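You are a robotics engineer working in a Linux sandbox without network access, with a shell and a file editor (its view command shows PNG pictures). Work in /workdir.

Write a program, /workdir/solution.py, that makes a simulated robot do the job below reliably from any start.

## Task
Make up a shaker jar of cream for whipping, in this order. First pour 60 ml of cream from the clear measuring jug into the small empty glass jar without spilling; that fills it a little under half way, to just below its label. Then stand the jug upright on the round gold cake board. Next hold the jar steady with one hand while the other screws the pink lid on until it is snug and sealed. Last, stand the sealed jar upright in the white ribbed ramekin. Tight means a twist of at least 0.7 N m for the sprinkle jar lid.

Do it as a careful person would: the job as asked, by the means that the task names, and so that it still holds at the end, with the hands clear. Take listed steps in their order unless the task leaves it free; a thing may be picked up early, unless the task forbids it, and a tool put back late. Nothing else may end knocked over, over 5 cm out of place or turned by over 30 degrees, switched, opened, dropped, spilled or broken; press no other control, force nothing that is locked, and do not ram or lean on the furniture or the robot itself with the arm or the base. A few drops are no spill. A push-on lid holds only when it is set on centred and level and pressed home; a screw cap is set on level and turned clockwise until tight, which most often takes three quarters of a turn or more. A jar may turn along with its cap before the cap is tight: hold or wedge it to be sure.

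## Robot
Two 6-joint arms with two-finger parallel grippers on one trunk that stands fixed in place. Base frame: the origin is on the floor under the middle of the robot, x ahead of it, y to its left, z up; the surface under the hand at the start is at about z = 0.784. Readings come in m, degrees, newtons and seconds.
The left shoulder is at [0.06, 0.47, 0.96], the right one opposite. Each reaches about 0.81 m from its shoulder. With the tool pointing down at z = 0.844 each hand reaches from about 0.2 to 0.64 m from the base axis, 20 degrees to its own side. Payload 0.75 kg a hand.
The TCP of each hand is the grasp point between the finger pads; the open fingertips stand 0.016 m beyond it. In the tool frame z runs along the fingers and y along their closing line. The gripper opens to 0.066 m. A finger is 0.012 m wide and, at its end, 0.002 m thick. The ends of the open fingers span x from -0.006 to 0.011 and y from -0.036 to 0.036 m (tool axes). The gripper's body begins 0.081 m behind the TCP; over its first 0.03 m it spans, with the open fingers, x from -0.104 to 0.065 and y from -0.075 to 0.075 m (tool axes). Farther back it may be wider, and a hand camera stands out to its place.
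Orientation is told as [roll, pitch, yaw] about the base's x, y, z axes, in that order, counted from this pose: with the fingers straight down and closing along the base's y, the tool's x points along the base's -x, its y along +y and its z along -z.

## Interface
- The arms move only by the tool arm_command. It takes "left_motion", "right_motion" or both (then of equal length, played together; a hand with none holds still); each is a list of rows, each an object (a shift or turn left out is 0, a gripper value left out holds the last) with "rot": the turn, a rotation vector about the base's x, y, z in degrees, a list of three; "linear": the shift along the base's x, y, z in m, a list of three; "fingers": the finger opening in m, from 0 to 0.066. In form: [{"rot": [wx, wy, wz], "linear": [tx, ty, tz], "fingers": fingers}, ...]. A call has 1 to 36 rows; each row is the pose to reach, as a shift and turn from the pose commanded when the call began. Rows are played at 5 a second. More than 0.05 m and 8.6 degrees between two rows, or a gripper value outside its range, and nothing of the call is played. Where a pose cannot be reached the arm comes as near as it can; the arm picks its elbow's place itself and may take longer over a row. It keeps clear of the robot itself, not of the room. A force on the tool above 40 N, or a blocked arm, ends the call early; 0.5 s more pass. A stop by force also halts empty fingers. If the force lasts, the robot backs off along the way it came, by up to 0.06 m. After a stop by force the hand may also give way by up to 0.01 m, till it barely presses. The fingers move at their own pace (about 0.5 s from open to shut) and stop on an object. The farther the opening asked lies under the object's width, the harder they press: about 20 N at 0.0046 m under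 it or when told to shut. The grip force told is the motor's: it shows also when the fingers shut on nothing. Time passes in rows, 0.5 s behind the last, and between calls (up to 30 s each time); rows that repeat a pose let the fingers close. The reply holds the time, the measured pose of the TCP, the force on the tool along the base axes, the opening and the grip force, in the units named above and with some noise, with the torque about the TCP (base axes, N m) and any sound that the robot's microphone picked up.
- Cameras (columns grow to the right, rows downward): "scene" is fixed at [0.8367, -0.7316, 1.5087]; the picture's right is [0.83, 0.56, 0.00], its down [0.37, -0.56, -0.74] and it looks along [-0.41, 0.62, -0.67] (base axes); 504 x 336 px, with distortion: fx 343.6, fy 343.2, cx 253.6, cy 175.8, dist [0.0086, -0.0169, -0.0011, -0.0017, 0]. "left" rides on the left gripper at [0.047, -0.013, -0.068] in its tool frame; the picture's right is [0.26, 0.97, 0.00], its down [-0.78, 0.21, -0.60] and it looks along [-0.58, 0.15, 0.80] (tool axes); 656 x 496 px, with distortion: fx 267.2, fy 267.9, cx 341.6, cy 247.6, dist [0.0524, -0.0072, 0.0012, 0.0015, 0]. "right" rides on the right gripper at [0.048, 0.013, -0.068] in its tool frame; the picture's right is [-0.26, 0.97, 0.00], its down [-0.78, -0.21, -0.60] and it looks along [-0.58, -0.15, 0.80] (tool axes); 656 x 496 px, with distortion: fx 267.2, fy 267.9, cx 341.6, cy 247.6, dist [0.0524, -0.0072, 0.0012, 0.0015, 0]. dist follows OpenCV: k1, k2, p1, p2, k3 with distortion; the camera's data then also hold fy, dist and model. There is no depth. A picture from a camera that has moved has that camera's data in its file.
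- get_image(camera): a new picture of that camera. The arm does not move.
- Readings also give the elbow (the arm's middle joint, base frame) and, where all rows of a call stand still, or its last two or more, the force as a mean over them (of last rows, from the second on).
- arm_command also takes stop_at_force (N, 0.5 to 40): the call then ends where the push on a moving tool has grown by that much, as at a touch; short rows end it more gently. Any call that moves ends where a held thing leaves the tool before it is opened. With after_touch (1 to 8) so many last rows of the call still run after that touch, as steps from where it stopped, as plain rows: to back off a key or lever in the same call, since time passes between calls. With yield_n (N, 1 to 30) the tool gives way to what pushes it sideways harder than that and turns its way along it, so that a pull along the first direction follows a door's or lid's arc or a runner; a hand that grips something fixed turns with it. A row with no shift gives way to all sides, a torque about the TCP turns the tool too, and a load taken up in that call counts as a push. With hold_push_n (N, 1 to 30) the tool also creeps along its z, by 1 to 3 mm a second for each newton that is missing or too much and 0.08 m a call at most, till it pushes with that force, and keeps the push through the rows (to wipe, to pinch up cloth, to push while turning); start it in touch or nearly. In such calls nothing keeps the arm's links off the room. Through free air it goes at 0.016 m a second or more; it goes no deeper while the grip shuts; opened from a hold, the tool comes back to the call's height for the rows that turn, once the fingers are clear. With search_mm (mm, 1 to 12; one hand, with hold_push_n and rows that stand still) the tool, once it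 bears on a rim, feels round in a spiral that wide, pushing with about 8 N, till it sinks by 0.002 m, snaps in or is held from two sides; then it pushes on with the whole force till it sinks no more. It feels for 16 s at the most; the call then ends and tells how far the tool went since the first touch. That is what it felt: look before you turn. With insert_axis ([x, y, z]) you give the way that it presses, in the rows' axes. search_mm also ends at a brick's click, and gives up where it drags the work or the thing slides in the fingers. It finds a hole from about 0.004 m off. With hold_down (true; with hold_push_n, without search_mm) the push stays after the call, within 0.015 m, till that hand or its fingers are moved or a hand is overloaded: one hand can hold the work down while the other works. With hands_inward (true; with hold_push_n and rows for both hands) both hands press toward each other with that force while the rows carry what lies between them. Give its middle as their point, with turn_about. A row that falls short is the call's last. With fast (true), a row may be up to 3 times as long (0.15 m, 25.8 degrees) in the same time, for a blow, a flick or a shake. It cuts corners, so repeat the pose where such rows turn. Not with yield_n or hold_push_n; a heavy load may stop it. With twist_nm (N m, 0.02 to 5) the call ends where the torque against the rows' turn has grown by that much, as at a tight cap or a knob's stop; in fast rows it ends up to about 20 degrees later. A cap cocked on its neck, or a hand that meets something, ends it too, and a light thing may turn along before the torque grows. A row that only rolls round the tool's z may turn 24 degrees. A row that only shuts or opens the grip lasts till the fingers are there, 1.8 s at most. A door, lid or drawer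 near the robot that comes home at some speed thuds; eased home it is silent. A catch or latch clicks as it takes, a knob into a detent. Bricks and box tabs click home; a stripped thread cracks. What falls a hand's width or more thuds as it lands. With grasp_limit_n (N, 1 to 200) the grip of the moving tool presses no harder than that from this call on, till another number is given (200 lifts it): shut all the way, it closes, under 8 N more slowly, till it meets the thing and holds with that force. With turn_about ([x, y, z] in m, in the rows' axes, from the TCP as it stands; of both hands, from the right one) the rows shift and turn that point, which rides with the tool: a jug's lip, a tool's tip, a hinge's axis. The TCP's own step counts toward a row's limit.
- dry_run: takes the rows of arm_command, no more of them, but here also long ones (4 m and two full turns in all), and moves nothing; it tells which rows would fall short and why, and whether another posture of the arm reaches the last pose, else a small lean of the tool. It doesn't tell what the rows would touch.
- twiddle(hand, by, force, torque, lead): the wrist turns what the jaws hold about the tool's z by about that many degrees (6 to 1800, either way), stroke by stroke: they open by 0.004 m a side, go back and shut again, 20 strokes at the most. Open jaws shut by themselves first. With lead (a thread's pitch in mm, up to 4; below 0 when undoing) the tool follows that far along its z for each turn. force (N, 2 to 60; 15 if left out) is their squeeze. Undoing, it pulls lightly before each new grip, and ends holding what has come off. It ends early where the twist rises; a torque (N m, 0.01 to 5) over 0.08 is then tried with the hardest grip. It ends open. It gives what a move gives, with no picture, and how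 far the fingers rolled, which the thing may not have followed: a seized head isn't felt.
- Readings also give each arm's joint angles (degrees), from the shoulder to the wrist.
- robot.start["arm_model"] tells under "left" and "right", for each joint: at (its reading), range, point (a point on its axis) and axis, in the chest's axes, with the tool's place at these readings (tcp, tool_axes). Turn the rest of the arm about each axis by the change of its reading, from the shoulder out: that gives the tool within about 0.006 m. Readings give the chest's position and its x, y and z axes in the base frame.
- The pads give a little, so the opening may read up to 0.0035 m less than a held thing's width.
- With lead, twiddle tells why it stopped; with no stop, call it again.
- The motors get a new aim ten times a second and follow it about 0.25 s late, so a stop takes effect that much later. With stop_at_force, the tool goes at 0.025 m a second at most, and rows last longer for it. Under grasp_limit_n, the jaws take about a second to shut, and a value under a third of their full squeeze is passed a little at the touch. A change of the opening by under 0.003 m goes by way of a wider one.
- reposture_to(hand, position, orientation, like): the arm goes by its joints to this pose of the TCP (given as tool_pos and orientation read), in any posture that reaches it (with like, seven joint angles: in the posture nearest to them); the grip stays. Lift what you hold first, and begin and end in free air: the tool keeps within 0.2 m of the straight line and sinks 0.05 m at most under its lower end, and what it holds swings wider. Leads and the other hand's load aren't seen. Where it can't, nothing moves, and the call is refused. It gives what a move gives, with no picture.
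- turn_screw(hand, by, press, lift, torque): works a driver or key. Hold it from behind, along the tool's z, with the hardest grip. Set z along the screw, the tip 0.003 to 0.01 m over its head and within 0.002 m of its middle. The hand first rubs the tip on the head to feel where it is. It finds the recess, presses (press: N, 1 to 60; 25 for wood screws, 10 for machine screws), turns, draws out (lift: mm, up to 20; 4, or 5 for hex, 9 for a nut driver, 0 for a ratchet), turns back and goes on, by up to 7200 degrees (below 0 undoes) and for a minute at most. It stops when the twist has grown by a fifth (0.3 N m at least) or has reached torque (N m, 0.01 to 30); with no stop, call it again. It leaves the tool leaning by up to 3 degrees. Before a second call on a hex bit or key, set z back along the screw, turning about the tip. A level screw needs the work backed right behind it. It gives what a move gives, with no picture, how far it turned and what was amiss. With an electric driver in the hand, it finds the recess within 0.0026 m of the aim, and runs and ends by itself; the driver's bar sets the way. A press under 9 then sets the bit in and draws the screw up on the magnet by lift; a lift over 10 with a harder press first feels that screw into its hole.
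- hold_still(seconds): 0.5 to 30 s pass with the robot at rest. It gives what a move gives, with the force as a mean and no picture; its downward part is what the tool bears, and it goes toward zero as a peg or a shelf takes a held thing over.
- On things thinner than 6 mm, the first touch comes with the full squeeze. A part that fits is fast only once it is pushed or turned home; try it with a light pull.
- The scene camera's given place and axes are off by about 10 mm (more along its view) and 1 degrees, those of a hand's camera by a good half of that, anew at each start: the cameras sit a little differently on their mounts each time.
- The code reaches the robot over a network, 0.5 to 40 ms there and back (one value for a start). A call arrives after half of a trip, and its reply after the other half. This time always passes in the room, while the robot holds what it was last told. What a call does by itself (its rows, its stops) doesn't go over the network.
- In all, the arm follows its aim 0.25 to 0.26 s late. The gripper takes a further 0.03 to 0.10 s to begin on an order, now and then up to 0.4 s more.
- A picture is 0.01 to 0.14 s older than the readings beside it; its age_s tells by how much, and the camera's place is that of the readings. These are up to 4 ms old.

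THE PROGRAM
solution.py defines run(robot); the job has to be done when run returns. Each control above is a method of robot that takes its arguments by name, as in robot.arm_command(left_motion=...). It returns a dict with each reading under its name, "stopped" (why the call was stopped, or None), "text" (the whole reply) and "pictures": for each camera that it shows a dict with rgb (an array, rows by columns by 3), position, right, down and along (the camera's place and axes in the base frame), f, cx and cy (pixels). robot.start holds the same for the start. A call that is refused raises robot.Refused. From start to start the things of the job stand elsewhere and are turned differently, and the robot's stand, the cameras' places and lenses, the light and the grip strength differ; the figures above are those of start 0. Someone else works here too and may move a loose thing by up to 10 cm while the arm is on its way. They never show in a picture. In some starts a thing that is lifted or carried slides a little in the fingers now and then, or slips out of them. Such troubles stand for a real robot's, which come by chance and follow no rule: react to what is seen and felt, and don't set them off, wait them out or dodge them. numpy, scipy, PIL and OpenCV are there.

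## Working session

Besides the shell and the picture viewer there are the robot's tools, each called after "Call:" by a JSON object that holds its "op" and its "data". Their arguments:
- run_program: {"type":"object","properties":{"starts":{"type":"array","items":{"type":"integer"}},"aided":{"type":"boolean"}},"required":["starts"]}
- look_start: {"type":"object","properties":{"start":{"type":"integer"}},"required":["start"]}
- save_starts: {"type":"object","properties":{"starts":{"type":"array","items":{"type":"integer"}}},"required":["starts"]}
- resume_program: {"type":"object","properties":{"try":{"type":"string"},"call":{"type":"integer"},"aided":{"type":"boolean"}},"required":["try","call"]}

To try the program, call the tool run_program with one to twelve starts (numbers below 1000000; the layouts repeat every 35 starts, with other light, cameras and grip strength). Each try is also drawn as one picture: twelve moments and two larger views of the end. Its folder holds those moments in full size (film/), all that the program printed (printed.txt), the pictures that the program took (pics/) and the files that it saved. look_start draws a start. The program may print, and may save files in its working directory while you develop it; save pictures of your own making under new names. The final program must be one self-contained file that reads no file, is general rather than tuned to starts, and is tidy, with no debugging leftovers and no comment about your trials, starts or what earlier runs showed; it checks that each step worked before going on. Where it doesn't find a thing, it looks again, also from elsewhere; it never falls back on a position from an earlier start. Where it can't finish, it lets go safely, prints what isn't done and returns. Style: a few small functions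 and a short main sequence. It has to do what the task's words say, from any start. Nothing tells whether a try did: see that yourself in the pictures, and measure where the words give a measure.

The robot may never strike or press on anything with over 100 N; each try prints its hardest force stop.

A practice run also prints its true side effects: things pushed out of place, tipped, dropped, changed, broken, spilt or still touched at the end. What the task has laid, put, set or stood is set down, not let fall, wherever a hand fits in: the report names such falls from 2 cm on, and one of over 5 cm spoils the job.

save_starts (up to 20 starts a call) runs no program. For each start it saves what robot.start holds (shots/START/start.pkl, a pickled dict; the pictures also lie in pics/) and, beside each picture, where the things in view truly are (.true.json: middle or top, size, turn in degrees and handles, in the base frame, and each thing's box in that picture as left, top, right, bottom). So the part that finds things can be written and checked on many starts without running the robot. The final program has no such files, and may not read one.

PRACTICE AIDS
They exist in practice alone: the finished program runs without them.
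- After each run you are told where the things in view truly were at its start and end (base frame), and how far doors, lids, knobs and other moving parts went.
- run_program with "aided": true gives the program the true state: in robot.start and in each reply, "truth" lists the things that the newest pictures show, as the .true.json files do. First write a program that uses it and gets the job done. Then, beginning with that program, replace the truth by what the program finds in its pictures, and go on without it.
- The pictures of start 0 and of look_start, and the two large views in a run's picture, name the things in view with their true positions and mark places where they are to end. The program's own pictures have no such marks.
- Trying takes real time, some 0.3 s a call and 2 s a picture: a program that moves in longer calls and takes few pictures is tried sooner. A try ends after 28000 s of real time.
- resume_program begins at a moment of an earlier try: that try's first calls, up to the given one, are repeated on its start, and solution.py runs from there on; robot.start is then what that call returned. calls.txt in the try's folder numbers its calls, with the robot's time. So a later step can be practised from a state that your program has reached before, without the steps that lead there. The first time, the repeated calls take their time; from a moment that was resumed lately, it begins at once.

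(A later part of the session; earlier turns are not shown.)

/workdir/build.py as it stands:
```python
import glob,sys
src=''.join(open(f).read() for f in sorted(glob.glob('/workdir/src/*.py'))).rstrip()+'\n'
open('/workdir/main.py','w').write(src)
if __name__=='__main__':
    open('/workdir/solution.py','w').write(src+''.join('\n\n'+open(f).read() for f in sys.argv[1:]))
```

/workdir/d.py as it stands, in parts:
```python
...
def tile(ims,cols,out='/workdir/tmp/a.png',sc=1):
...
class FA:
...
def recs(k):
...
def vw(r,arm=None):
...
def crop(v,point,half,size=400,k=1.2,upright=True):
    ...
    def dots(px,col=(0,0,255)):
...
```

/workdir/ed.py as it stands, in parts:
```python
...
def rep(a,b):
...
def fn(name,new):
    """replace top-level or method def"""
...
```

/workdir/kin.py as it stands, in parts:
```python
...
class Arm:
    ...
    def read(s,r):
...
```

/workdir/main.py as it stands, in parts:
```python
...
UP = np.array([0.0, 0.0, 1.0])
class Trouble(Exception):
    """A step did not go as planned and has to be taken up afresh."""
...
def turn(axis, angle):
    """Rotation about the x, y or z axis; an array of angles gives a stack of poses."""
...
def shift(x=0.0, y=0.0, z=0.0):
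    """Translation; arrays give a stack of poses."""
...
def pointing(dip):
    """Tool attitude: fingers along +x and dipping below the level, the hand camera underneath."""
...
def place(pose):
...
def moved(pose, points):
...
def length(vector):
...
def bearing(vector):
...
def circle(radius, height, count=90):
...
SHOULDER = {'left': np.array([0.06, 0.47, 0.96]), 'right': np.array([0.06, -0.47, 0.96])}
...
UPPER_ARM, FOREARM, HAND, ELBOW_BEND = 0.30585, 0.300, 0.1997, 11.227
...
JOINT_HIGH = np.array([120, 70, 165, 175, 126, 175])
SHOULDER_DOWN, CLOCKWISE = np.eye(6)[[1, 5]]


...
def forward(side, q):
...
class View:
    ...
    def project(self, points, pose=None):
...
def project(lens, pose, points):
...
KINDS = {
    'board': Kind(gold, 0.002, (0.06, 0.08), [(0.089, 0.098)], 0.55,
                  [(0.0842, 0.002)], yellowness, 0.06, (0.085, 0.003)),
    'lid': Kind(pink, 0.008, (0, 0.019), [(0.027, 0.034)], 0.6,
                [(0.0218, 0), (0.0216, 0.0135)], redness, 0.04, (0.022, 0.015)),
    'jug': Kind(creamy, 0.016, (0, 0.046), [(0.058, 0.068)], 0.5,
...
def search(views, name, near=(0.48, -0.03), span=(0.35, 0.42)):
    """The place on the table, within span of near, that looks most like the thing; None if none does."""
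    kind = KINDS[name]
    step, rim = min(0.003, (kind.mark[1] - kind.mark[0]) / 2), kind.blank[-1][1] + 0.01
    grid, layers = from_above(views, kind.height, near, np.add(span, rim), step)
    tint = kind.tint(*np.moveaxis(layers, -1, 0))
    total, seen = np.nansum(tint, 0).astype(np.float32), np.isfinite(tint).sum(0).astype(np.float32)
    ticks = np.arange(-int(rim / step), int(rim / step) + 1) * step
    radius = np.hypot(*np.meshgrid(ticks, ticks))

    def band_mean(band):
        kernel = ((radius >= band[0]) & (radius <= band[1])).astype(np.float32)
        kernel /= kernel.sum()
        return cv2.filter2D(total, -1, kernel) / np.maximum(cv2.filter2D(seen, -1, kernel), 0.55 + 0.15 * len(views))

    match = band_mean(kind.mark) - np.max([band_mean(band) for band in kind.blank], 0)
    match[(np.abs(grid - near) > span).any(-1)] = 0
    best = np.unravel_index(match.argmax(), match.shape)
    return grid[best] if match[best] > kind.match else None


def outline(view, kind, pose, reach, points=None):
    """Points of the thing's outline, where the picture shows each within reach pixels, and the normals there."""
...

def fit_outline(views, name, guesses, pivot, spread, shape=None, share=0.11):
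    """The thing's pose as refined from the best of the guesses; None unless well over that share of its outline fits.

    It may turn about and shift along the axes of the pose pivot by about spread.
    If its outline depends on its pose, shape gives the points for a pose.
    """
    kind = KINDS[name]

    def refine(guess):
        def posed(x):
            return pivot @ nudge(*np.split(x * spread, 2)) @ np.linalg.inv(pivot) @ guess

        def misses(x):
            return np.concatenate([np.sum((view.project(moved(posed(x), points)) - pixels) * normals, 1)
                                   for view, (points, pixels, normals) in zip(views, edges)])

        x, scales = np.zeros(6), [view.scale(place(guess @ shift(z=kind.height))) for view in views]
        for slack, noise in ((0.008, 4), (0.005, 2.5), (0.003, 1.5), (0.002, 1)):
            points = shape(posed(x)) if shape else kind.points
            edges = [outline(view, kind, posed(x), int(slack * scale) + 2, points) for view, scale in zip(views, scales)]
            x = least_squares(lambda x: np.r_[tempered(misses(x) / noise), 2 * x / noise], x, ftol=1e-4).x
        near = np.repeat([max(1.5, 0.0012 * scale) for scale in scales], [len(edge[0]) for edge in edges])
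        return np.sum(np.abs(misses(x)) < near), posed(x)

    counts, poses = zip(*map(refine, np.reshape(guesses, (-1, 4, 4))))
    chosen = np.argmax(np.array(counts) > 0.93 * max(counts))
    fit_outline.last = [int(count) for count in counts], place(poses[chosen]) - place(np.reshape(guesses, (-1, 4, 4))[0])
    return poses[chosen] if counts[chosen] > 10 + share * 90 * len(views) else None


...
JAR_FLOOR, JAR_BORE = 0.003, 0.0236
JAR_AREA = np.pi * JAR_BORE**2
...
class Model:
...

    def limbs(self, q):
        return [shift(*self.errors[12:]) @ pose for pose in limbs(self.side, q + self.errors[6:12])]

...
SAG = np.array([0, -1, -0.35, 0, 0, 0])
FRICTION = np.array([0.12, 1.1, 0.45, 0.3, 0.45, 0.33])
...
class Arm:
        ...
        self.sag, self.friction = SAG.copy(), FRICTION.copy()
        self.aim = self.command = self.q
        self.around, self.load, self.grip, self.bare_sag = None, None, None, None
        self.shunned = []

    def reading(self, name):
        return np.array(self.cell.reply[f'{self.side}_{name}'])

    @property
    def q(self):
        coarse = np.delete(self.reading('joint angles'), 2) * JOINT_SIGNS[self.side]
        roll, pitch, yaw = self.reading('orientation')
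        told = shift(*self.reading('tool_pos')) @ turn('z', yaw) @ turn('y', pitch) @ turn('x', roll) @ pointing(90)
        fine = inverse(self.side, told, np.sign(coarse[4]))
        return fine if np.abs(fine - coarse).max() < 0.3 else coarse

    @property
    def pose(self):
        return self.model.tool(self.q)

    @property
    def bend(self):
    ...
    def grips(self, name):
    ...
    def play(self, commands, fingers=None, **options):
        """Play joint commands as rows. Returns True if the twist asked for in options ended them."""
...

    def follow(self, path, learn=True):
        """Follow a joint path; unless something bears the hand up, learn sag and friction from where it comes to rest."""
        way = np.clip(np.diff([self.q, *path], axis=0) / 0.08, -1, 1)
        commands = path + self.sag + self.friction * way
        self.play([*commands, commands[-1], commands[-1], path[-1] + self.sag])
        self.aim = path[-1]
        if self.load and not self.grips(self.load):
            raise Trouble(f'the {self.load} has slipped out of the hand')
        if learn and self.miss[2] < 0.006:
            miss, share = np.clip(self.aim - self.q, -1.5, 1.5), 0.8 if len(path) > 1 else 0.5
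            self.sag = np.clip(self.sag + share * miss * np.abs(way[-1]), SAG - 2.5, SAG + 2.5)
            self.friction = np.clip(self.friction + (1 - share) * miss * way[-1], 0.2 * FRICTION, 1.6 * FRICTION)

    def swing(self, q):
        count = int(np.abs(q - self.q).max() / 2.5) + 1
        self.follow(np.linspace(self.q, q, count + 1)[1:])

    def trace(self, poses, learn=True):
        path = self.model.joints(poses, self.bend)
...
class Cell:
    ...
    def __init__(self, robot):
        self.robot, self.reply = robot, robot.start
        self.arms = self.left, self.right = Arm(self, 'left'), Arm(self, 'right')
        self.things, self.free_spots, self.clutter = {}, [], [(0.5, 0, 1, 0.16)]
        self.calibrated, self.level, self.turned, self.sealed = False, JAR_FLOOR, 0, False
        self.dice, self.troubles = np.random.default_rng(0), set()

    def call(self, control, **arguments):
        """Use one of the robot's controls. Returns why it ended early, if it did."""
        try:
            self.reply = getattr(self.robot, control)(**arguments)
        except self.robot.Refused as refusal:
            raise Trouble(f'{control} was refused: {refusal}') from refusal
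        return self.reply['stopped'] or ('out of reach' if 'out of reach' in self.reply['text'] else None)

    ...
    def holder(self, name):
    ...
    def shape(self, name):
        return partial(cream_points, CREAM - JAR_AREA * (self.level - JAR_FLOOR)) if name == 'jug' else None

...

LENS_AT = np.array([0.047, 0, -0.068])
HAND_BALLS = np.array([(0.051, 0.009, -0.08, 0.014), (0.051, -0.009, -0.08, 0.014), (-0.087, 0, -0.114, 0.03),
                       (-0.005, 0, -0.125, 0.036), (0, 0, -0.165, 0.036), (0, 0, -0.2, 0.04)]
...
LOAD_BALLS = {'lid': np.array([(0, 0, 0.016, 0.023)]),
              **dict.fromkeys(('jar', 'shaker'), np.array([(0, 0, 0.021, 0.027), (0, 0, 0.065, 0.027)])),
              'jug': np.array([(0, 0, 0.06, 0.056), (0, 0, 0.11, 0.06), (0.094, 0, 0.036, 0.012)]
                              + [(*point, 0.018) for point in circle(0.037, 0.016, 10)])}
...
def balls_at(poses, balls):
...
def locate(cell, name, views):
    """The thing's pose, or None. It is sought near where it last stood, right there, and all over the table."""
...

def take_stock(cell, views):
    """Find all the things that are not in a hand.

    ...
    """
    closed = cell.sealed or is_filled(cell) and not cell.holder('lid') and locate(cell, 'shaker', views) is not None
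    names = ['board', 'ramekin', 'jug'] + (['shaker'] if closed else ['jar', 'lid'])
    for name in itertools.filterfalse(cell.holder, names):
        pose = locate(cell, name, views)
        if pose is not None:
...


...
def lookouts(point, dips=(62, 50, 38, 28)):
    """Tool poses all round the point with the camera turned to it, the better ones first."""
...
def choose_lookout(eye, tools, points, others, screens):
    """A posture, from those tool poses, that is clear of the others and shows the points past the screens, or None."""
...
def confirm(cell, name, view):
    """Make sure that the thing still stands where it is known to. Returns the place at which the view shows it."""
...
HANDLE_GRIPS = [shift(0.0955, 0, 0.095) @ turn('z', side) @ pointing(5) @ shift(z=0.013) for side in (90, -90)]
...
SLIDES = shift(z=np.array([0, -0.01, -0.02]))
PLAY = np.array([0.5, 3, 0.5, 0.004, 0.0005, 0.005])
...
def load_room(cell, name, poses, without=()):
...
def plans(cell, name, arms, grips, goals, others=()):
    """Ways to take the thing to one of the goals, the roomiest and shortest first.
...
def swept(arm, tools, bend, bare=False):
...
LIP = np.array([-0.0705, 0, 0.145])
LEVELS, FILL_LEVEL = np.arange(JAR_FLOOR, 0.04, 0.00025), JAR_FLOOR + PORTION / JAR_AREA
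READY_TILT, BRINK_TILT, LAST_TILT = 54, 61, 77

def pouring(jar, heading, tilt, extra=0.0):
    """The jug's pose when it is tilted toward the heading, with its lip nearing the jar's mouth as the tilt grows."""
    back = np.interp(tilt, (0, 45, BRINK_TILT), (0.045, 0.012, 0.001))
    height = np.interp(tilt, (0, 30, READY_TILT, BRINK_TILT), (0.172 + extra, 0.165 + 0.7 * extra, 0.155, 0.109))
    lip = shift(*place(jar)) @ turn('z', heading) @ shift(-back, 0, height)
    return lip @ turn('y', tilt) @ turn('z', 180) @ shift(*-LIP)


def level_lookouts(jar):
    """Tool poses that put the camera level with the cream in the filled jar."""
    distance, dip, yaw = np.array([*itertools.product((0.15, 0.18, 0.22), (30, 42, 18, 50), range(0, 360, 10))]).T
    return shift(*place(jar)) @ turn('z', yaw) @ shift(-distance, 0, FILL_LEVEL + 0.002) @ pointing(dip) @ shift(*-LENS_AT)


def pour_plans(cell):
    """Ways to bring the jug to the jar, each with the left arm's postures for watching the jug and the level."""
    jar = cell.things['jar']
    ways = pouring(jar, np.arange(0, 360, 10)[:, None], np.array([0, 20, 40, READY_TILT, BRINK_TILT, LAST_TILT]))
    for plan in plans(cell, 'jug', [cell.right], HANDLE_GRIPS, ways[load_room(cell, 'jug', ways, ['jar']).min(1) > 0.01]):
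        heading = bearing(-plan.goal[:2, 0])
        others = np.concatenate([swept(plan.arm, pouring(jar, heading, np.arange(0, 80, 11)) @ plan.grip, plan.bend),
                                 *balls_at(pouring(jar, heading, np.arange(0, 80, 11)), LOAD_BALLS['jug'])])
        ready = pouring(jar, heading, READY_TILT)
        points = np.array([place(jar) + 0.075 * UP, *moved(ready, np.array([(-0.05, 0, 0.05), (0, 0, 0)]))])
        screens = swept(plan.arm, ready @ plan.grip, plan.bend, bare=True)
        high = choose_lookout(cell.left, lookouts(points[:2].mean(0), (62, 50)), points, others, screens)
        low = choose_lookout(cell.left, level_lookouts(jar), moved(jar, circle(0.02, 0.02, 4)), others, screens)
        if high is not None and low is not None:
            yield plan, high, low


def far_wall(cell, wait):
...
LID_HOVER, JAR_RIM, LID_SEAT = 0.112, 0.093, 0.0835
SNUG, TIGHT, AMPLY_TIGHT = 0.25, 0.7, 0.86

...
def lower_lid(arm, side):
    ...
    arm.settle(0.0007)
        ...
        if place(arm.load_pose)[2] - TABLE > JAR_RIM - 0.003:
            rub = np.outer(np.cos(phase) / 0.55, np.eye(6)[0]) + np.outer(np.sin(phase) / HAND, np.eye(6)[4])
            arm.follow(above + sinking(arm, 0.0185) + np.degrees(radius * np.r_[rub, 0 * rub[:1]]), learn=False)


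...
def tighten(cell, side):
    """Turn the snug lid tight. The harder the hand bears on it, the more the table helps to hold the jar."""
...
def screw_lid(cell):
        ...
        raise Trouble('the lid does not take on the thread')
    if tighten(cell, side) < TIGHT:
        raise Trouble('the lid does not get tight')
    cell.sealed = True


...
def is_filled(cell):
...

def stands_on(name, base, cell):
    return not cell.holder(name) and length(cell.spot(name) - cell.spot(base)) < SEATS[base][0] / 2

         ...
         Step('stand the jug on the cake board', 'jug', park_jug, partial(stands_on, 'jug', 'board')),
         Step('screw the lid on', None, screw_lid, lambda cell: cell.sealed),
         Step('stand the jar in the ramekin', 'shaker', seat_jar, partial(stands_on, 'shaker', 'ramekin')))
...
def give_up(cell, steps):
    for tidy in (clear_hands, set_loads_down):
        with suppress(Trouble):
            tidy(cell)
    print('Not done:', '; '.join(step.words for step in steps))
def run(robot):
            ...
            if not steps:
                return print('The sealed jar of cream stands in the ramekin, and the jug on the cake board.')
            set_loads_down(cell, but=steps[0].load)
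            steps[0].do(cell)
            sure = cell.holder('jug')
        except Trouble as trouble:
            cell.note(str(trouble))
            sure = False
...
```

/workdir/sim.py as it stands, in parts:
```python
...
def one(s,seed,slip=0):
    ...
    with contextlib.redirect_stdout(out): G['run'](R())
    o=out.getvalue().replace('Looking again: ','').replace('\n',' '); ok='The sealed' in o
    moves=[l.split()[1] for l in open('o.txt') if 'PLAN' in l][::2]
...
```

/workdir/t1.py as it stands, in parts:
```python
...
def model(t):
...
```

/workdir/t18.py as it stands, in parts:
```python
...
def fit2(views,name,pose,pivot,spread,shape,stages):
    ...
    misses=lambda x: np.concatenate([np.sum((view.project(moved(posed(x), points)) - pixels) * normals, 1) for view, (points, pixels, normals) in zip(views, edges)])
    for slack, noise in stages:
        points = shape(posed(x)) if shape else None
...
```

View /workdir/tmp/a.png

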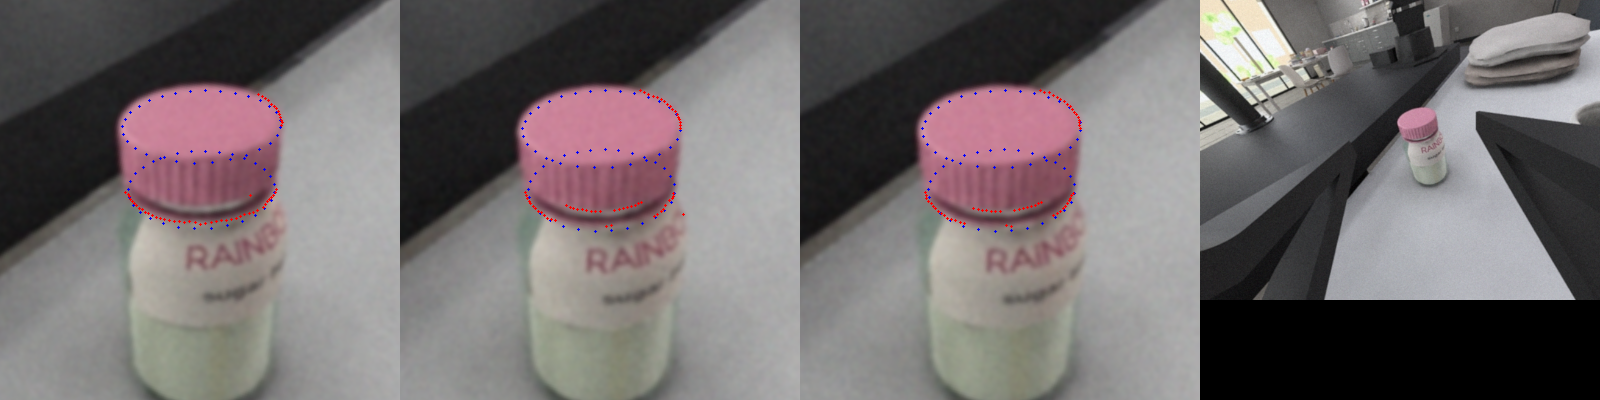

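```bash
cd /workdir && python - <<'E'
from d import *
from collections import Counter,defaultdict
C=defaultdict(list)
for k in sorted(glob.glob('runs/03[25]_*')):
    F=pickle.load(open(k+'/follow.pkl','rb'))
    for f in F:
        m=(place(forward(f['side'],f['q']))-place(forward(f['side'],f['path'][-1])))[2]*1000
        if m>5.8: C['>'.join(f['tag'].split('>')[-2:])].append(f"{k.split('start')[1]}:{f['n']}:{m:.0f}")
for k,v in C.items(): print(k,len(v),' '.join(v[:24]))
E
```

```text
travel>swing 41 17:262:8 17:389:9 17:413:6 17:437:8 20:447:7 21:99:6 21:172:8 23:471:8 24:175:8 24:228:7 24:241:8 24:371:8 24:524:10 28:186:8 29:230:6 29:382:9 29:511:7 31:306:7 32:294:7 32:309:10 32:388:13 33:284:6 33:309:7 33:311:7
grasp>settle 5 17:301:9 17:303:9 20:486:6 24:426:7 29:218:8
let_go>draw_back 6 17:388:6 24:238:6 24:523:9 37:116:7 37:369:8 37:502:8
set_lid_on>carry 3 20:385:7 53:357:7 51:375:9
set_lid_on>lower_lid 31 20:393:7 20:394:9 20:395:8 20:396:7 21:397:11 21:398:10 21:399:7 23:406:11 23:407:10 23:408:8 24:469:10 24:470:6 24:471:7 26:349:13 26:350:12 31:402:13 31:403:13 31:404:13 31:405:11 33:339:16 33:340:16 33:341:16 33:342:12 37:455:6
regrip>settle 1 23:420:6
put_down>glide 7 28:368:8 31:102:8 31:168:7 33:253:7 37:109:8 37:114:11 37:367:7
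come_down>swing 8 32:310:10 32:312:8 32:314:8 32:316:8 32:318:7 33:313:6 33:315:6 51:212:8
pour_cream>settle 4 32:320:6 32:321:7 32:322:7 32:323:7
```

```bash
cd /workdir && for s in 33 31 26; do grep -h "lower_lid\|set_lid_on>carry" -A0 runs/03[25]_start$s/o.txt | cut -c1-200; grep -h -m6 "screw_lid>regrip\|screw_lid>twist" runs/03[25]_start$s/o.txt | cut -c1-200; done
```

```text
333 427.2 l screw_lid>set_lid_on>carry rows 26 p [302.5  16.7 127.9] q6 -156 gap 42.4 33N tz -0.01 ~lid(302.4,17.3,118.2 y100.6 t0.3) lid(305,16,116 y-50 t0)  
--
336 430.5 l screw_lid>set_lid_on>lower_lid>glide rows 8 p [298.1  20.8 115.2] q6 -156 gap 42.4 33N tz -0.01 ~lid(299.7,15.2,110.9 y100.3 t1.4) lid(301,20,104 y-50 t3)  
337 431.9 l screw_lid>set_lid_on>lower_lid>settle rows 4 p [299.   24.3 112.2] q6 -156 gap 42.4 34N tz 0.01 ~lid(300.6,18.8,107.9 y100.4 t0.9) lid(302,24,101 y-50 t2)  
338 433.2 l screw_lid>set_lid_on>lower_lid>settle rows 4 p [298.1  22.8 113.1] q6 -156 gap 42.4 32N tz -0.02 ~lid(299.7,17.3,108.8 y100.4 t0.8) lid(301,22,102 y-50 t2)  
339 435.4 l screw_lid>set_lid_on>lower_lid rows 8 p [299.6  21.3 110.8] q6 -156 gap 42.4 33N tz 0.03 ~lid(301.2,15.9,106.5 y100.5 t0.7) jar(304,17,46 y88 t0) lid(302,20,99 y-50 t2)  
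340 439.1 l screw_lid>set_lid_on>lower_lid rows 16 p [300.   20.4 110.6] q6 -156 gap 42.4 33N tz 0.02 ~lid(301.6,15.0,106.3 y100.6 t0.9) lid(303,20,99 y-50 t3)  
341 442.8 l screw_lid>set_lid_on>lower_lid rows 16 p [300.2  19.9 110.2] q6 -156 gap 42.4 33N tz 0.01 ~lid(301.8,14.5,105.9 y100.7 t0.9) jar(303,17,46 y88 t0) lid(303,19,99 y-49 t4)  
342 446.6 l screw_lid>set_lid_on>lower_lid rows 16 p [298.6  19.8 106.2] q6 -156 gap 42.4 33N tz 0.03 ~lid(300.2,14.4,101.9 y100.8 t0.6) jar(302,18,46 y88 t1) lid(301,19,95 y-49 t6)  
343 447.7 l screw_lid>regrip>set_fingers rows 2 p [298.1  20.8 105. ] q6 -156 gap 60.5 0N tz 0.05  lid(302,18,92 y-49 t1)  
344 449.1 l screw_lid>regrip>glide rows 4 p [298.7  18.4  99.5] q6 -157 gap 60.5 0N tz 0.00    
345 450.4 l screw_lid>regrip>settle rows 4 p [299.3  18.1 100.8] q6 -156 gap 60.5 0N tz 0.00    
346 452.0 l screw_lid>regrip>set_fingers rows 2 p [299.4  18.  101.1] q6 -156 gap 42.1 33N tz 0.01  jar(303,18,47 y88 t1) lid(302,17,92 y-49 t1)  
347 454.6 l screw_lid>twist rows 10 p [300.5  17.8 100.5] q6 -77 gap 42.1 33N tz 0.08  jar(304,17,47 y88 t0) lid(304,17,91 y-129 t1)  
348 455.7 l screw_lid>regrip>set_fingers rows 2 p [300.7  18.3  98.1] q6 -76 gap 60.2 0N tz -0.02  lid(304,17,91 y-129 t0)  
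394 509.5 l screw_lid>set_lid_on>carry rows 29 p [304.3 -35.1 132.6] q6 -157 gap 42.4 33N tz -0.05 ~lid(304.5,-35.9,122.8 y92.9 t0.2) lid(306,-36,120 y-40 t2)  
--
397 512.5 l screw_lid>set_lid_on>lower_lid>glide rows 7 p [303.2 -37.6 115.3] q6 -158 gap 42.4 33N tz -0.01 ~lid(303.8,-38.0,105.4 y93.0 t0.5) lid(305,-39,102 y-40 t1)  
398 513.8 l screw_lid>set_lid_on>lower_lid>settle rows 4 p [303.  -39.2 119.6] q6 -158 gap 42.4 34N tz 0.00 ~lid(303.6,-39.7,109.6 y93.1 t1.0) lid(305,-40,107 y-40 t1)  
399 515.2 l screw_lid>set_lid_on>lower_lid>settle rows 4 p [305.1 -39.  121.1] q6 -157 gap 42.4 33N tz 0.03 ~lid(305.7,-39.4,111.2 y93.1 t0.9) lid(307,-40,108 y-40 t1)  
400 516.5 l screw_lid>set_lid_on>lower_lid>settle rows 4 p [304.4 -37.9 117.8] q6 -157 gap 42.4 32N tz -0.02 ~lid(305.0,-38.3,107.9 y92.8 t0.7) lid(306,-39,105 y-40 t1)  
401 517.8 l screw_lid>set_lid_on>lower_lid>settle rows 4 p [304.3 -38.4 118. ] q6 -158 gap 42.4 33N tz 0.01 ~lid(304.9,-38.8,108.1 y93.3 t0.9)   
402 519.9 l screw_lid>set_lid_on>lower_lid rows 8 p [304.4 -37.9 112.6] q6 -158 gap 42.4 33N tz 0.01 ~lid(305.0,-38.3,102.7 y93.2 t0.5) jar(308,-38,46 y-145 t0) lid(306,-39,100 y-40 t1)  
403 523.6 l screw_lid>set_lid_on>lower_lid rows 16 p [304.2 -37.8 112.8] q6 -158 gap 42.4 34N tz -0.02 ~lid(304.8,-38.1,102.8 y93.3 t0.2)   
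404 527.4 l screw_lid>set_lid_on>lower_lid rows 16 p [305.5 -38.8 112.6] q6 -158 gap 42.4 33N tz -0.04 ~lid(306.1,-39.2,102.7 y93.3 t0.6) jar(309,-38,46 y-145 t0) lid(307,-40,100 y-40 t1)  
405 531.1 l screw_lid>set_lid_on>lower_lid rows 16 p [305.  -37.3 110. ] q6 -158 gap 42.4 32N tz 0.04 ~lid(305.6,-37.6,100.0 y93.4 t0.0) jar(308,-38,46 y-145 t0) lid(307,-38,97 y-40 t1)  
406 532.0 l screw_lid>regrip>set_fingers rows 2 p [304.9 -37.4 109.9] q6 -158 gap 60.4 0N tz -0.06  lid(308,-38,92 y-40 t0)  
407 533.3 l screw_lid>regrip>glide rows 4 p [305.1 -37.8 101.6] q6 -158 gap 60.4 0N tz -0.02    
408 534.6 l screw_lid>regrip>settle rows 4 p [303.9 -37.6 100.4] q6 -158 gap 60.4 0N tz 0.00    
409 536.3 l screw_lid>regrip>set_fingers rows 2 p [304.9 -37.1 100.4] q6 -158 gap 42.0 33N tz -0.02  jar(307,-37,46 y-145 t1) lid(307,-38,92 y-40 t1)  
410 538.8 l screw_lid>twist rows 10 p [305.3 -37.2 100. ] q6 -78 gap 42.0 33N tz 0.11  jar(307,-37,47 y-145 t1) lid(307,-38,91 y-119 t1)  
411 539.9 l screw_lid>regrip>set_fingers rows 2 p [304.6 -37.8  99.7] q6 -78 gap 60.0 0N tz 0.04    
340 433.1 l screw_lid>set_lid_on>carry rows 36 p [360.1  38.8 125.6] q6 -107 gap 42.5 33N tz -0.04 ~lid(359.8,37.7,117.0 y54.0 t0.3) lid(359,39,116 y-6 t0)  
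341 436.1 l screw_lid>set_lid_on>carry rows 12 p [367.4  20.9 130.4] q6 -132 gap 42.5 33N tz -0.04 ~lid(367.6,19.8,121.8 y77.9 t0.1) lid(367,21,121 y18 t1)  
--
344 439.2 l screw_lid>set_lid_on>lower_lid>glide rows 7 p [368.3  17.4 112.7] q6 -132 gap 42.5 33N tz 0.01 ~lid(369.6,15.6,104.3 y77.9 t0.4) lid(367,17,103 y18 t1)  
345 440.6 l screw_lid>set_lid_on>lower_lid>settle rows 4 p [367.5  18.3 111.5] q6 -132 gap 42.5 33N tz 0.03 ~lid(368.8,16.5,103.1 y77.9 t0.2) lid(367,18,102 y18 t1)  
346 441.9 l screw_lid>set_lid_on>lower_lid>settle rows 4 p [368.9  16.6 120.4] q6 -132 gap 42.5 33N tz 0.02 ~lid(370.3,14.6,112.1 y78.2 t1.7) lid(368,16,110 y18 t2)  
347 443.3 l screw_lid>set_lid_on>lower_lid>settle rows 4 p [367.6  17.8 120.3] q6 -131 gap 42.5 33N tz -0.02 ~lid(368.9,15.9,111.9 y77.6 t1.1) lid(367,18,111 y18 t2)  
348 444.7 l screw_lid>set_lid_on>lower_lid>settle rows 4 p [368.2  18.2 114.6] q6 -132 gap 42.5 33N tz -0.03 ~lid(369.5,16.3,106.2 y78.0 t0.6) lid(367,18,105 y18 t1)  
349 446.8 l screw_lid>set_lid_on>lower_lid rows 8 p [368.   18.9 109.4] q6 -132 gap 42.5 33N tz -0.01 ~lid(369.3,17.2,101.0 y77.9 t0.1) lid(367,19,100 y18 t2)  
350 450.6 l screw_lid>set_lid_on>lower_lid rows 16 p [367.6  18.5 107.8] q6 -132 gap 42.5 33N tz 0.04 ~lid(368.9,16.8,99.4 y78.2 t0.1) jar(366,18,47 y-96 t1) lid(367,18,98 y18 t2)  
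351 454.3 l screw_lid>set_lid_on>lower_lid rows 16 p [367.7  19.1 101.9] q6 -132 gap 42.5 33N tz 0.03 ~lid(368.9,17.4,93.5 y78.2 t0.7) jar(366,18,47 y-95 t2) lid(366,19,92 y18 t1)  
352 455.5 l screw_lid>regrip>set_fingers rows 2 p [367.2  19.5 100.9] q6 -132 gap 59.5 0N tz 0.01  jar(365,18,47 y-95 t2) lid(366,19,92 y18 t2)  
353 456.9 l screw_lid>regrip>glide rows 4 p [368.4  15.3 101.9] q6 -132 gap 59.5 0N tz 0.00  jar(366,18,47 y-95 t2) lid(367,19,92 y18 t2)  
354 458.2 l screw_lid>regrip>settle rows 4 p [368.4  18.3  98. ] q6 -132 gap 59.5 0N tz -0.02    
355 459.6 l screw_lid>regrip>settle rows 4 p [368.6  17.7 101. ] q6 -132 gap 59.5 0N tz 0.02    
356 461.1 l screw_lid>regrip>settle rows 4 p [369.7  16.5 104.2] q6 -132 gap 59.5 0N tz -0.02    
357 462.5 l screw_lid>regrip>settle rows 4 p [369.1  16.1 102.6] q6 -133 gap 59.5 0N tz -0.04    
```

```bash
cd /workdir && for r in runs/03[0125]_*; do echo -n "${r#runs/} "; grep -A1 "screw_lid>set_lid_on>view\|set_lid_on>pick_up>views_of" $r/o.txt | grep FIT | cut -d'~' -f1 | cut -c12- | tr '\n' ' '; echo " rubs $(( $(grep -c 'set_lid_on>lower_lid rows' $r/o.txt) - 1 ))"; done; python - <<'E'
from d import *
ims=[]
for k in ('035_start33','035_start31'):
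  for r in [r for r in recs(k) if r['tag'] in ('screw_lid>set_lid_on','screw_lid>set_lid_on>pick_up>views_of')]:
    v=vw(r); a=r['arms']['left']; p=a['pose']@np.linalg.inv(a['grip']); im,dots=crop(v,place(p),.05,400,upright=False); dots(v.project(moved(p,KINDS['lid'].points[::3])),(255,0,0)); dots(outline(v,KINDS['lid'],p,20)[1]); ims.append(im)
tile(ims,4)
E
```

```text
030_start12  rubs -1
030_start13 [72, 71, 72] [-0.1 -1.3  0.8]  [63, 64, 29] [-0.3 -0.4 -0.3]   rubs -1
030_start18 [75, 74, 74] [-0.6  1.6  1. ]  [72, 73, 24] [ 1.2  0.7 -0.3]   rubs -1
030_start19 [55, 55, 56] [-0.5 -0.2 -0.6]  [64, 44, 25] [-0.1 -0.1  0.1]   rubs -1
030_start25 [79, 79, 79] [-0.1 -1.3  1.7]  [59, 63, 20] [ 0.8 -0.3 -0.5]   rubs -1
030_start30 [72, 72, 72] [ 0.6 -0.3  1.7]  [70, 70, 27] [ 0.3 -0.1 -0.7]   rubs -1
030_start4 [72, 72, 72] [-0.3  2.3  0.6]  [66, 67, 24] [ 1.3 -0.3  0.1]   rubs -1
030_start7 [77, 75, 75] [ 0.4 -0.9  0.6]  [62, 61, 7] [0.3 0.1 0.5]   rubs -1
031_start10 [64, 64, 63] [ 0.8 -0.4 -0.5]  [60, 60, 32] [-0.4 -0.1 -0.2]   rubs -1
031_start12 [62, 62, 63] [ 0.3 -0.8  0.5]  [56, 33, 32] [-0.4 -0.2 -0.1]   rubs -1
031_start14 [65, 66, 66] [-1.3 -0.9  1.9]  [64, 64, 22] [ 0.7  0.3 -0.2]   rubs -1
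031_start15 [77, 77, 77] [-0.3 -1.1  1.6]  [60, 37, 36] [-0.   0.1 -0.2]   rubs -1
031_start39 [74, 74, 75] [ 0.6  0.3 -1.8]  [64, 66, 25] [0.9 0.2 0.1]   rubs -1
031_start5 [81, 81, 81] [ 0.3 -1.3  1. ]  [72, 72, 71] [-0.2 -0.2  0.1]   rubs -1
031_start53  rubs -1
031_start9 [73, 73, 73] [-0.2 -0.6 -0.6]  [44, 46, 32] [ 0.4 -2.9  2.7]   rubs -1
032_start17 [82, 82, 81] [-0.2 -1.6  0.8]  [72, 72, 36] [ 0.2  0.4 -0.1]   rubs 0
032_start20 [75, 75, 75] [ 0.5 -0.2 -0.3]  [63, 46, 27] [ 0.7  0.4 -0.2]   rubs 3
032_start21 [71, 72, 71] [-0.1 -1.4 -2.5]  [40, 47, 30] [ 0.3 -0.5  0. ]   rubs 2
032_start23 [74, 73, 73] [-0.8 -0.2 -0.1]  [45, 63, 32] [-0.4 -0.1 -0.7]   rubs 3
032_start24 [70, 68, 68] [ 0.2 -0.   2.7]  [65, 66, 39] [0.3 0.1 0.1]   rubs 3
032_start26 [74, 74, 74] [-1.   0.1  2. ]  [63, 63, 16] [ 1.1 -0.6  0.1]   rubs 2
032_start28 [65, 65, 65] [-1.4 -0.8  0.3]  [69, 68, 33] [0.3 0.7 0.2]   rubs 0
032_start53 [73, 73, 73] [ 1.  -1.4  2.2]  [66, 64, 26] [-0.2  0.3  0.1]   rubs 0
035_start29 [79, 78, 78] [0.7 0.6 0.1]  [70, 71, 23] [0.3 0.1 0. ]   rubs 0
035_start31 [76, 76, 75] [-0.4 -0.6  0.6]  [68, 41, 31] [ 0.4  0.9 -0.1]   rubs 3
035_start32 [56, 57, 57] [ 0.5 -0.4 -2.2]  [63, 37, 27] [ 0.1 -0.1 -0.2]   rubs 0
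035_start33 [62, 62, 62] [0.4 0.7 0.9]  [43, 42, 29] [ 1.7 -5.8  5.2]   rubs 3
035_start36 [69, 69, 69] [-1.  1. -1.]  [70, 71, 25] [0.1 0.2 0.1]   rubs 0
035_start37 [65, 65, 64] [-0.6 -0.3  2. ]  [57, 57, 37] [-0.4 -1.1 -0.1]   rubs 0
035_start38 [74, 73, 74] [-0.8  0.   1.2]  [67, 67, 25] [-0.3  0.1 -0.1]   rubs 3
035_start51 [75, 75, 75] [ 0.9 -1.1 -1.6]  [67, 66, 28] [ 0.1  0.  -0.2]   rubs 3
```

View /workdir/tmp/a.png

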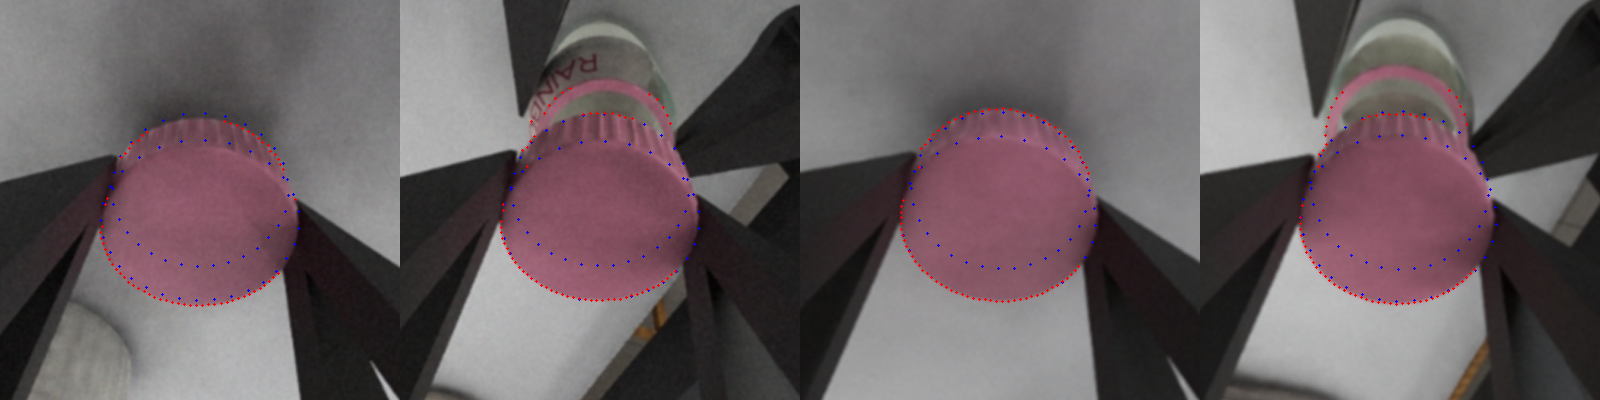

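```bash
cd /workdir && cp main.py tmp/oldmain.py && cat > e1.py <<'E'
from ed import *
rep("""    def refine(guess):
""","""    def refine(guess, stages):
""")
rep("for slack, noise in ((0.008, 4), (0.005, 2.5), (0.003, 1.5), (0.002, 1)):","for slack, noise in stages:")
rep("""    counts, poses = zip(*map(refine, np.reshape(guesses, (-1, 4, 4))))
""","""    counts, poses = zip(*(refine(guess, FIT_STAGES) for guess in guesses), refine(guesses[0], FIT_STAGES[2:]))
""")
rep("""    kind = KINDS[name]

    def refine""","""    kind, guesses = KINDS[name], np.reshape(guesses, (-1, 4, 4))

    def refine""")
rep("""def fit_outline(""","""FIT_STAGES = (0.008, 4), (0.005, 2.5), (0.003, 1.5), (0.002, 1)


def fit_outline(""")
E
python e1.py; cat > t57.py <<'E'
from d import *
import re
sys.path.insert(0,'tmp'); import oldmain
from multiprocessing import Pool
def one(k):
    L=open(k+'/o.txt').read().split('\n'); nm={}
    for a,b in zip(L,L[1:]):
        if b.startswith('   FIT') and a[:1].isdigit(): nm[int(a.split()[0])]=b.split()[1]
    out=[];n=0
    for r in recs(k[5:]):
        t=r['tag'].split('>')[-1]
        if t=='set_lid_on':
            v=vw(r); a=r['arms']['left']; p=a['pose']@np.linalg.inv(a['grip']); fit_outline([v],'lid',p@SLIDES,a['pose'],PLAY)
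            if length(fit_outline.last[1])>.0015: out.append(f"lid {fit_outline.last}")
        if t in('glance','come_down','grasp') and r['n'] in nm:
            v=vw(r); name=nm[r['n']]; res=[]; n+=1
            cell=type('c',(),dict(things=r['things'],shape=staticmethod(lambda x:partial(cream_points,r['cream']) if x=='jug' else None)))
            for M in(oldmain,main):
                try: M.confirm(cell,name,v); ok=1
                except M.Trouble: ok=0
                res.append((ok,M.fit_outline.last[0],(M.fit_outline.last[1]*1000).round(1)))
            if not(res[0][0] and res[1][0]) or max(res[1][1])<26: out.append(f"{r['n']} {name} {res}".replace('array',''))
    return k,n,out
for k,n,out in Pool(2).map(one,sorted(glob.glob('runs/03[125]_*')),1): print(k[5:],n,*out,sep=' | ')
E
OMP_NUM_THREADS=1 python t57.py
```

```text
031_start10 | 52
031_start12 | 55
031_start14 | 47
031_start15 | 46
031_start39 | 38
031_start5 | 38
031_start53 | 13
031_start9 | 53
032_start17 | 43
032_start20 | 50
032_start21 | 50
032_start23 | 48
032_start24 | 54
032_start26 | 40
032_start28 | 52 | 183 jar [(0, [0], ([0., 0., 0.])), (0, [0, 0], ([0., 0., 0.]))]
032_start53 | 43
035_start29 | 49
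035_start31 | 48
035_start32 | 55
035_start33 | 43 | 420 shaker [(0, [28], ([-3.6,  1.3,  4.8])), (1, [28, 56], ([-0.3,  0.1,  1.5]))]
035_start36 | 47
035_start37 | 51 | 152 jar [(0, [5], ([8.2, 2.8, 3.9])), (0, [5, 0], ([8.2, 2.8, 3.9]))]
035_start38 | 49
035_start51 | 45 | 83 jar [(0, [0], ([0., 0., 0.])), (0, [0, 0], ([0., 0., 0.]))]
```

```bash
cd /workdir && cat > e1.py <<'E'
from ed import *
rep("LENS_AT = np.array([0.047, 0, -0.068])\nHAND_BALLS","HAND_BALLS")
rep("SHOULDER_DOWN, CLOCKWISE = np.eye(6)[[1, 5]]\n","SHOULDER_ROUND, SHOULDER_DOWN, WRIST_BEND, CLOCKWISE = np.eye(6)[[0, 1, 4, 5]]\nLENS_AT = np.array([0.047, 0, -0.068])\n")
rep("""    def limbs(self, q):
""","""    @property
    def lens(self):
        return LENS_AT + self.errors[3:6]

    def limbs(self, q):
""")
fn('level_lookouts','''
def level_lookouts(eye, jar):
    """Tool poses that put the camera level with the cream in the filled jar."""
    distance, dip, yaw = np.array([*itertools.product((0.15, 0.18, 0.22), (30, 42, 18, 50), range(0, 360, 10))]).T
    lens = shift(*place(jar)) @ turn('z', yaw) @ shift(-distance, 0, FILL_LEVEL + 0.001)
    return lens @ pointing(dip) @ shift(*-eye.model.lens)
''')
fn('pour_plans','''
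def pour_plans(cell):
    """Ways to bring the jug to the jar, each with the left arm's postures for watching the jug and the level."""
    jar, eye = cell.things['jar'], cell.left
    ways = pouring(jar, np.arange(0, 360, 10)[:, None], np.array([0, 20, 40, READY_TILT, BRINK_TILT, LAST_TILT]))
    ways = ways[load_room(cell, 'jug', ways, ['jar']).min(1) > 0.01]
    for plan in plans(cell, 'jug', [cell.right], HANDLE_GRIPS, ways):
        heading = bearing(-plan.goal[:2, 0])
        sweep, ready = pouring(jar, heading, np.arange(0, 80, 11)), pouring(jar, heading, READY_TILT)
        others = np.concatenate([swept(plan.arm, sweep @ plan.grip, plan.bend), *balls_at(sweep, LOAD_BALLS['jug'])])
        points = np.array([place(jar) + 0.075 * UP, *moved(ready, np.array([(-0.05, 0, 0.05), (0, 0, 0)]))])
        screens = swept(plan.arm, ready @ plan.grip, plan.bend, bare=True)
        high = choose_lookout(eye, lookouts(points[:2].mean(0), (62, 50)), points, others, screens)
        low = choose_lookout(eye, level_lookouts(eye, jar), moved(jar, circle(0.02, 0.02, 4)), others, screens)
        if high is not None and low is not None:
            yield plan, high, low
''')
fn('pouring','''
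def pouring(jar, heading, tilt, extra=0.0):
    """The jug's pose when it is tilted toward the heading.

    Its lip nears the jar's mouth as the tilt grows. While it is nearly upright, it is higher by extra.
    """
    back = np.interp(tilt, (0, 45, BRINK_TILT), (0.045, 0.012, 0.001))
    height = np.interp(tilt, (0, 30, READY_TILT, BRINK_TILT), (0.172 + extra, 0.165 + 0.7 * extra, 0.155, 0.109))
    lip = shift(*place(jar)) @ turn('z', heading) @ shift(-back, 0, height)
    return lip @ turn('y', tilt) @ turn('z', 180) @ shift(*-LIP)
''')
fn('follow','''
    def follow(self, path, learn=True):
        """Follow a joint path, and learn sag and friction from where the hand comes to rest.

        Little is learnt if it rests well above its aim, for then something may be bearing it up.
        """
        way = np.clip(np.diff([self.q, *path], axis=0) / 0.08, -1, 1)
        commands = path + self.sag + self.friction * way
        self.play([*commands, commands[-1], commands[-1], path[-1] + self.sag])
        self.aim = path[-1]
        if self.load and not self.grips(self.load):
            raise Trouble(f'the {self.load} has slipped out of the hand')
        if learn:
            miss = np.clip(self.aim - self.q, -1.5, 1.5) * (1 if self.miss[2] < 0.006 else 0.3)
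            share = 0.8 if len(path) > 1 else 0.5
            self.sag = np.clip(self.sag + share * miss * np.abs(way[-1]), SAG - 2.5, SAG + 2.5)
            self.friction = np.clip(self.friction + (1 - share) * miss * way[-1], 0.2 * FRICTION, 1.6 * FRICTION)
''')
fn('sinking','''
def outreach(arm):
    return length((place(arm.pose) - SHOULDER[arm.side])[:2])


def sinking(arm, depth):
    """The turn of the shoulder that lowers the hand by that much. The other joints, which would jerk, stand still."""
    return np.multiply.outer(np.degrees(depth / outreach(arm)), SHOULDER_DOWN)
''')
rep("rub = np.outer(np.cos(phase) / 0.55, np.eye(6)[0]) + np.outer(np.sin(phase) / HAND, np.eye(6)[4])","rub = np.outer(np.cos(phase) / outreach(arm), SHOULDER_ROUND) + np.outer(np.sin(phase) / HAND, WRIST_BEND)")
rep("self.calibrated, self.level, self.turned, self.sealed = False, JAR_FLOOR, 0, False","self.calibrated, self.level, self.turned, self.tightness = False, JAR_FLOOR, 0, 0")
rep("""    def call(self, control""","""    @property
    def poured(self):
        return JAR_AREA * (self.level - JAR_FLOOR)

    def call(self, control""")
rep("CREAM - JAR_AREA * (self.level - JAR_FLOOR))","CREAM - self.poured)")
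rep("""    closed = cell.sealed or is_filled(cell) and not cell.holder('lid') and locate(cell, 'shaker', views) is not None
    names = ['board', 'ramekin', 'jug'] + (['shaker'] if closed else ['jar', 'lid'])
""","""    names = ['board', 'ramekin', 'jug'] + (['shaker'] if lid_is_on(cell, views) else ['jar', 'lid'])
""")
rep("def take_stock(","""def lid_is_on(cell, views):
    if is_sealed(cell) or cell.holder('shaker'):
        return True
    return is_filled(cell) and not cell.holder('lid') and locate(cell, 'shaker', views) is not None


def take_stock(""")
rep("""    if tighten(cell, side) < TIGHT:
        raise Trouble('the lid does not get tight')
    cell.sealed = True
""","""    cell.tightness = tighten(cell, side)
    if not is_sealed(cell):
        raise Trouble('the lid does not get tight')
""")
rep("screw_lid, lambda cell: cell.sealed)","screw_lid, is_sealed)")
rep("def stands_on(","""def is_sealed(cell):
    return cell.tightness > TIGHT + WRIST_FRICTION


def stands_on(""")
rep("SNUG, TIGHT, AMPLY_TIGHT = 0.25, 0.7, 0.86","SNUG, TIGHT, AMPLY_TIGHT, WRIST_FRICTION = 0.25, 0.7, 0.86, 0.08")
rep("""                return print('The sealed jar of cream stands in the ramekin, and the jug on the cake board.')
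""","""                print(f'Done: about {cell.poured * 1e6:.0f} ml of cream, sealed with {cell.tightness:.2f} N m.')
                return
""")
rep("        except Trouble as trouble:\n","        except (Trouble, ValueError) as trouble:  # a fit with nothing to go on raises ValueError\n")
rep("with suppress(Trouble):\n            tidy","with suppress(Trouble, ValueError):\n            tidy")
E
python e1.py; sed -i "s/'The sealed'/'Done: about'/g" sim.py; python build.py dbg.py; awk 'length>120{print FILENAME":"FNR": "$0}' src/*.py; grep -h "screw_lid>twist" runs/035_*/o.txt | grep -o "tz [-0-9.]*" | sort | uniq -c | tr '\n' ' '
```

```text
src/c_find.py:153:             edges = [outline(view, kind, posed(x), int(slack * scale) + 2, points) for view, scale in zip(views, scales)]
src/c_find.py:160:     fit_outline.last = [int(count) for count in counts], place(poses[chosen]) - place(np.reshape(guesses, (-1, 4, 4))[0])
src/c_find.py:202: NUMERALS = np.concatenate([circle(0.0505 + 0.066 * height, height, 180)[135:142] for height in (0.036, 0.0665, 0.095, 0.121)])
src/e_arm.py:53:         """Go to q by the joints, through free air. If that is refused, get the wrist over in shorter legs and use rows."""
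src/f_plan.py:26:     return np.concatenate([balls_at(tool, np.r_[HAND_BALLS, finger, finger * (1, -1, 1, 1)]), balls_at(wrist, forearm)], -2)
src/f_plan.py:75:         postures = np.concatenate([q[some]] + [raised(arm, q[some, :1], part) for part in (0.15, 0.35, 0.6, 1) if swung], 1)
src/f_plan.py:84:     """For each tool pose, whether its camera has the point in its picture, past the open fingers and the balls screens."""
src/f_plan.py:116:     """Bring the hand to the posture q by way of the air above all things. It may turn over, so it must hold no cream."""
src/h_move.py:147:     """Open the hand and draw it back. A finger under the jug's handle ducks, and the hand feels that it has come free."""
src/i_pour.py:46:     Each row is taken where the upper edge of that much cream would show: on the far wall or, above the lens, the near one.
src/i_pour.py:78:     """Tilt the jug on, the slower the fuller the jar, and tilt it back in time. Near the end each gush is waited for."""
src/j_screw.py:112:     """Bear on the lid, by that angle of the shoulder, and turn it on in small steps. Returns the most twist that it took."""
      1 tz -0.39       1 tz -0.40       2 tz -0.46       1 tz -0.47       1 tz -0.48       1 tz -0.50       1 tz -0.53       2 tz 0.02       1 tz 0.03       1 tz 0.04       3 tz 0.05       3 tz 0.06       3 tz 0.08       5 tz 0.09       2 tz 0.10       1 tz 0.11       3 tz 0.13 
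```

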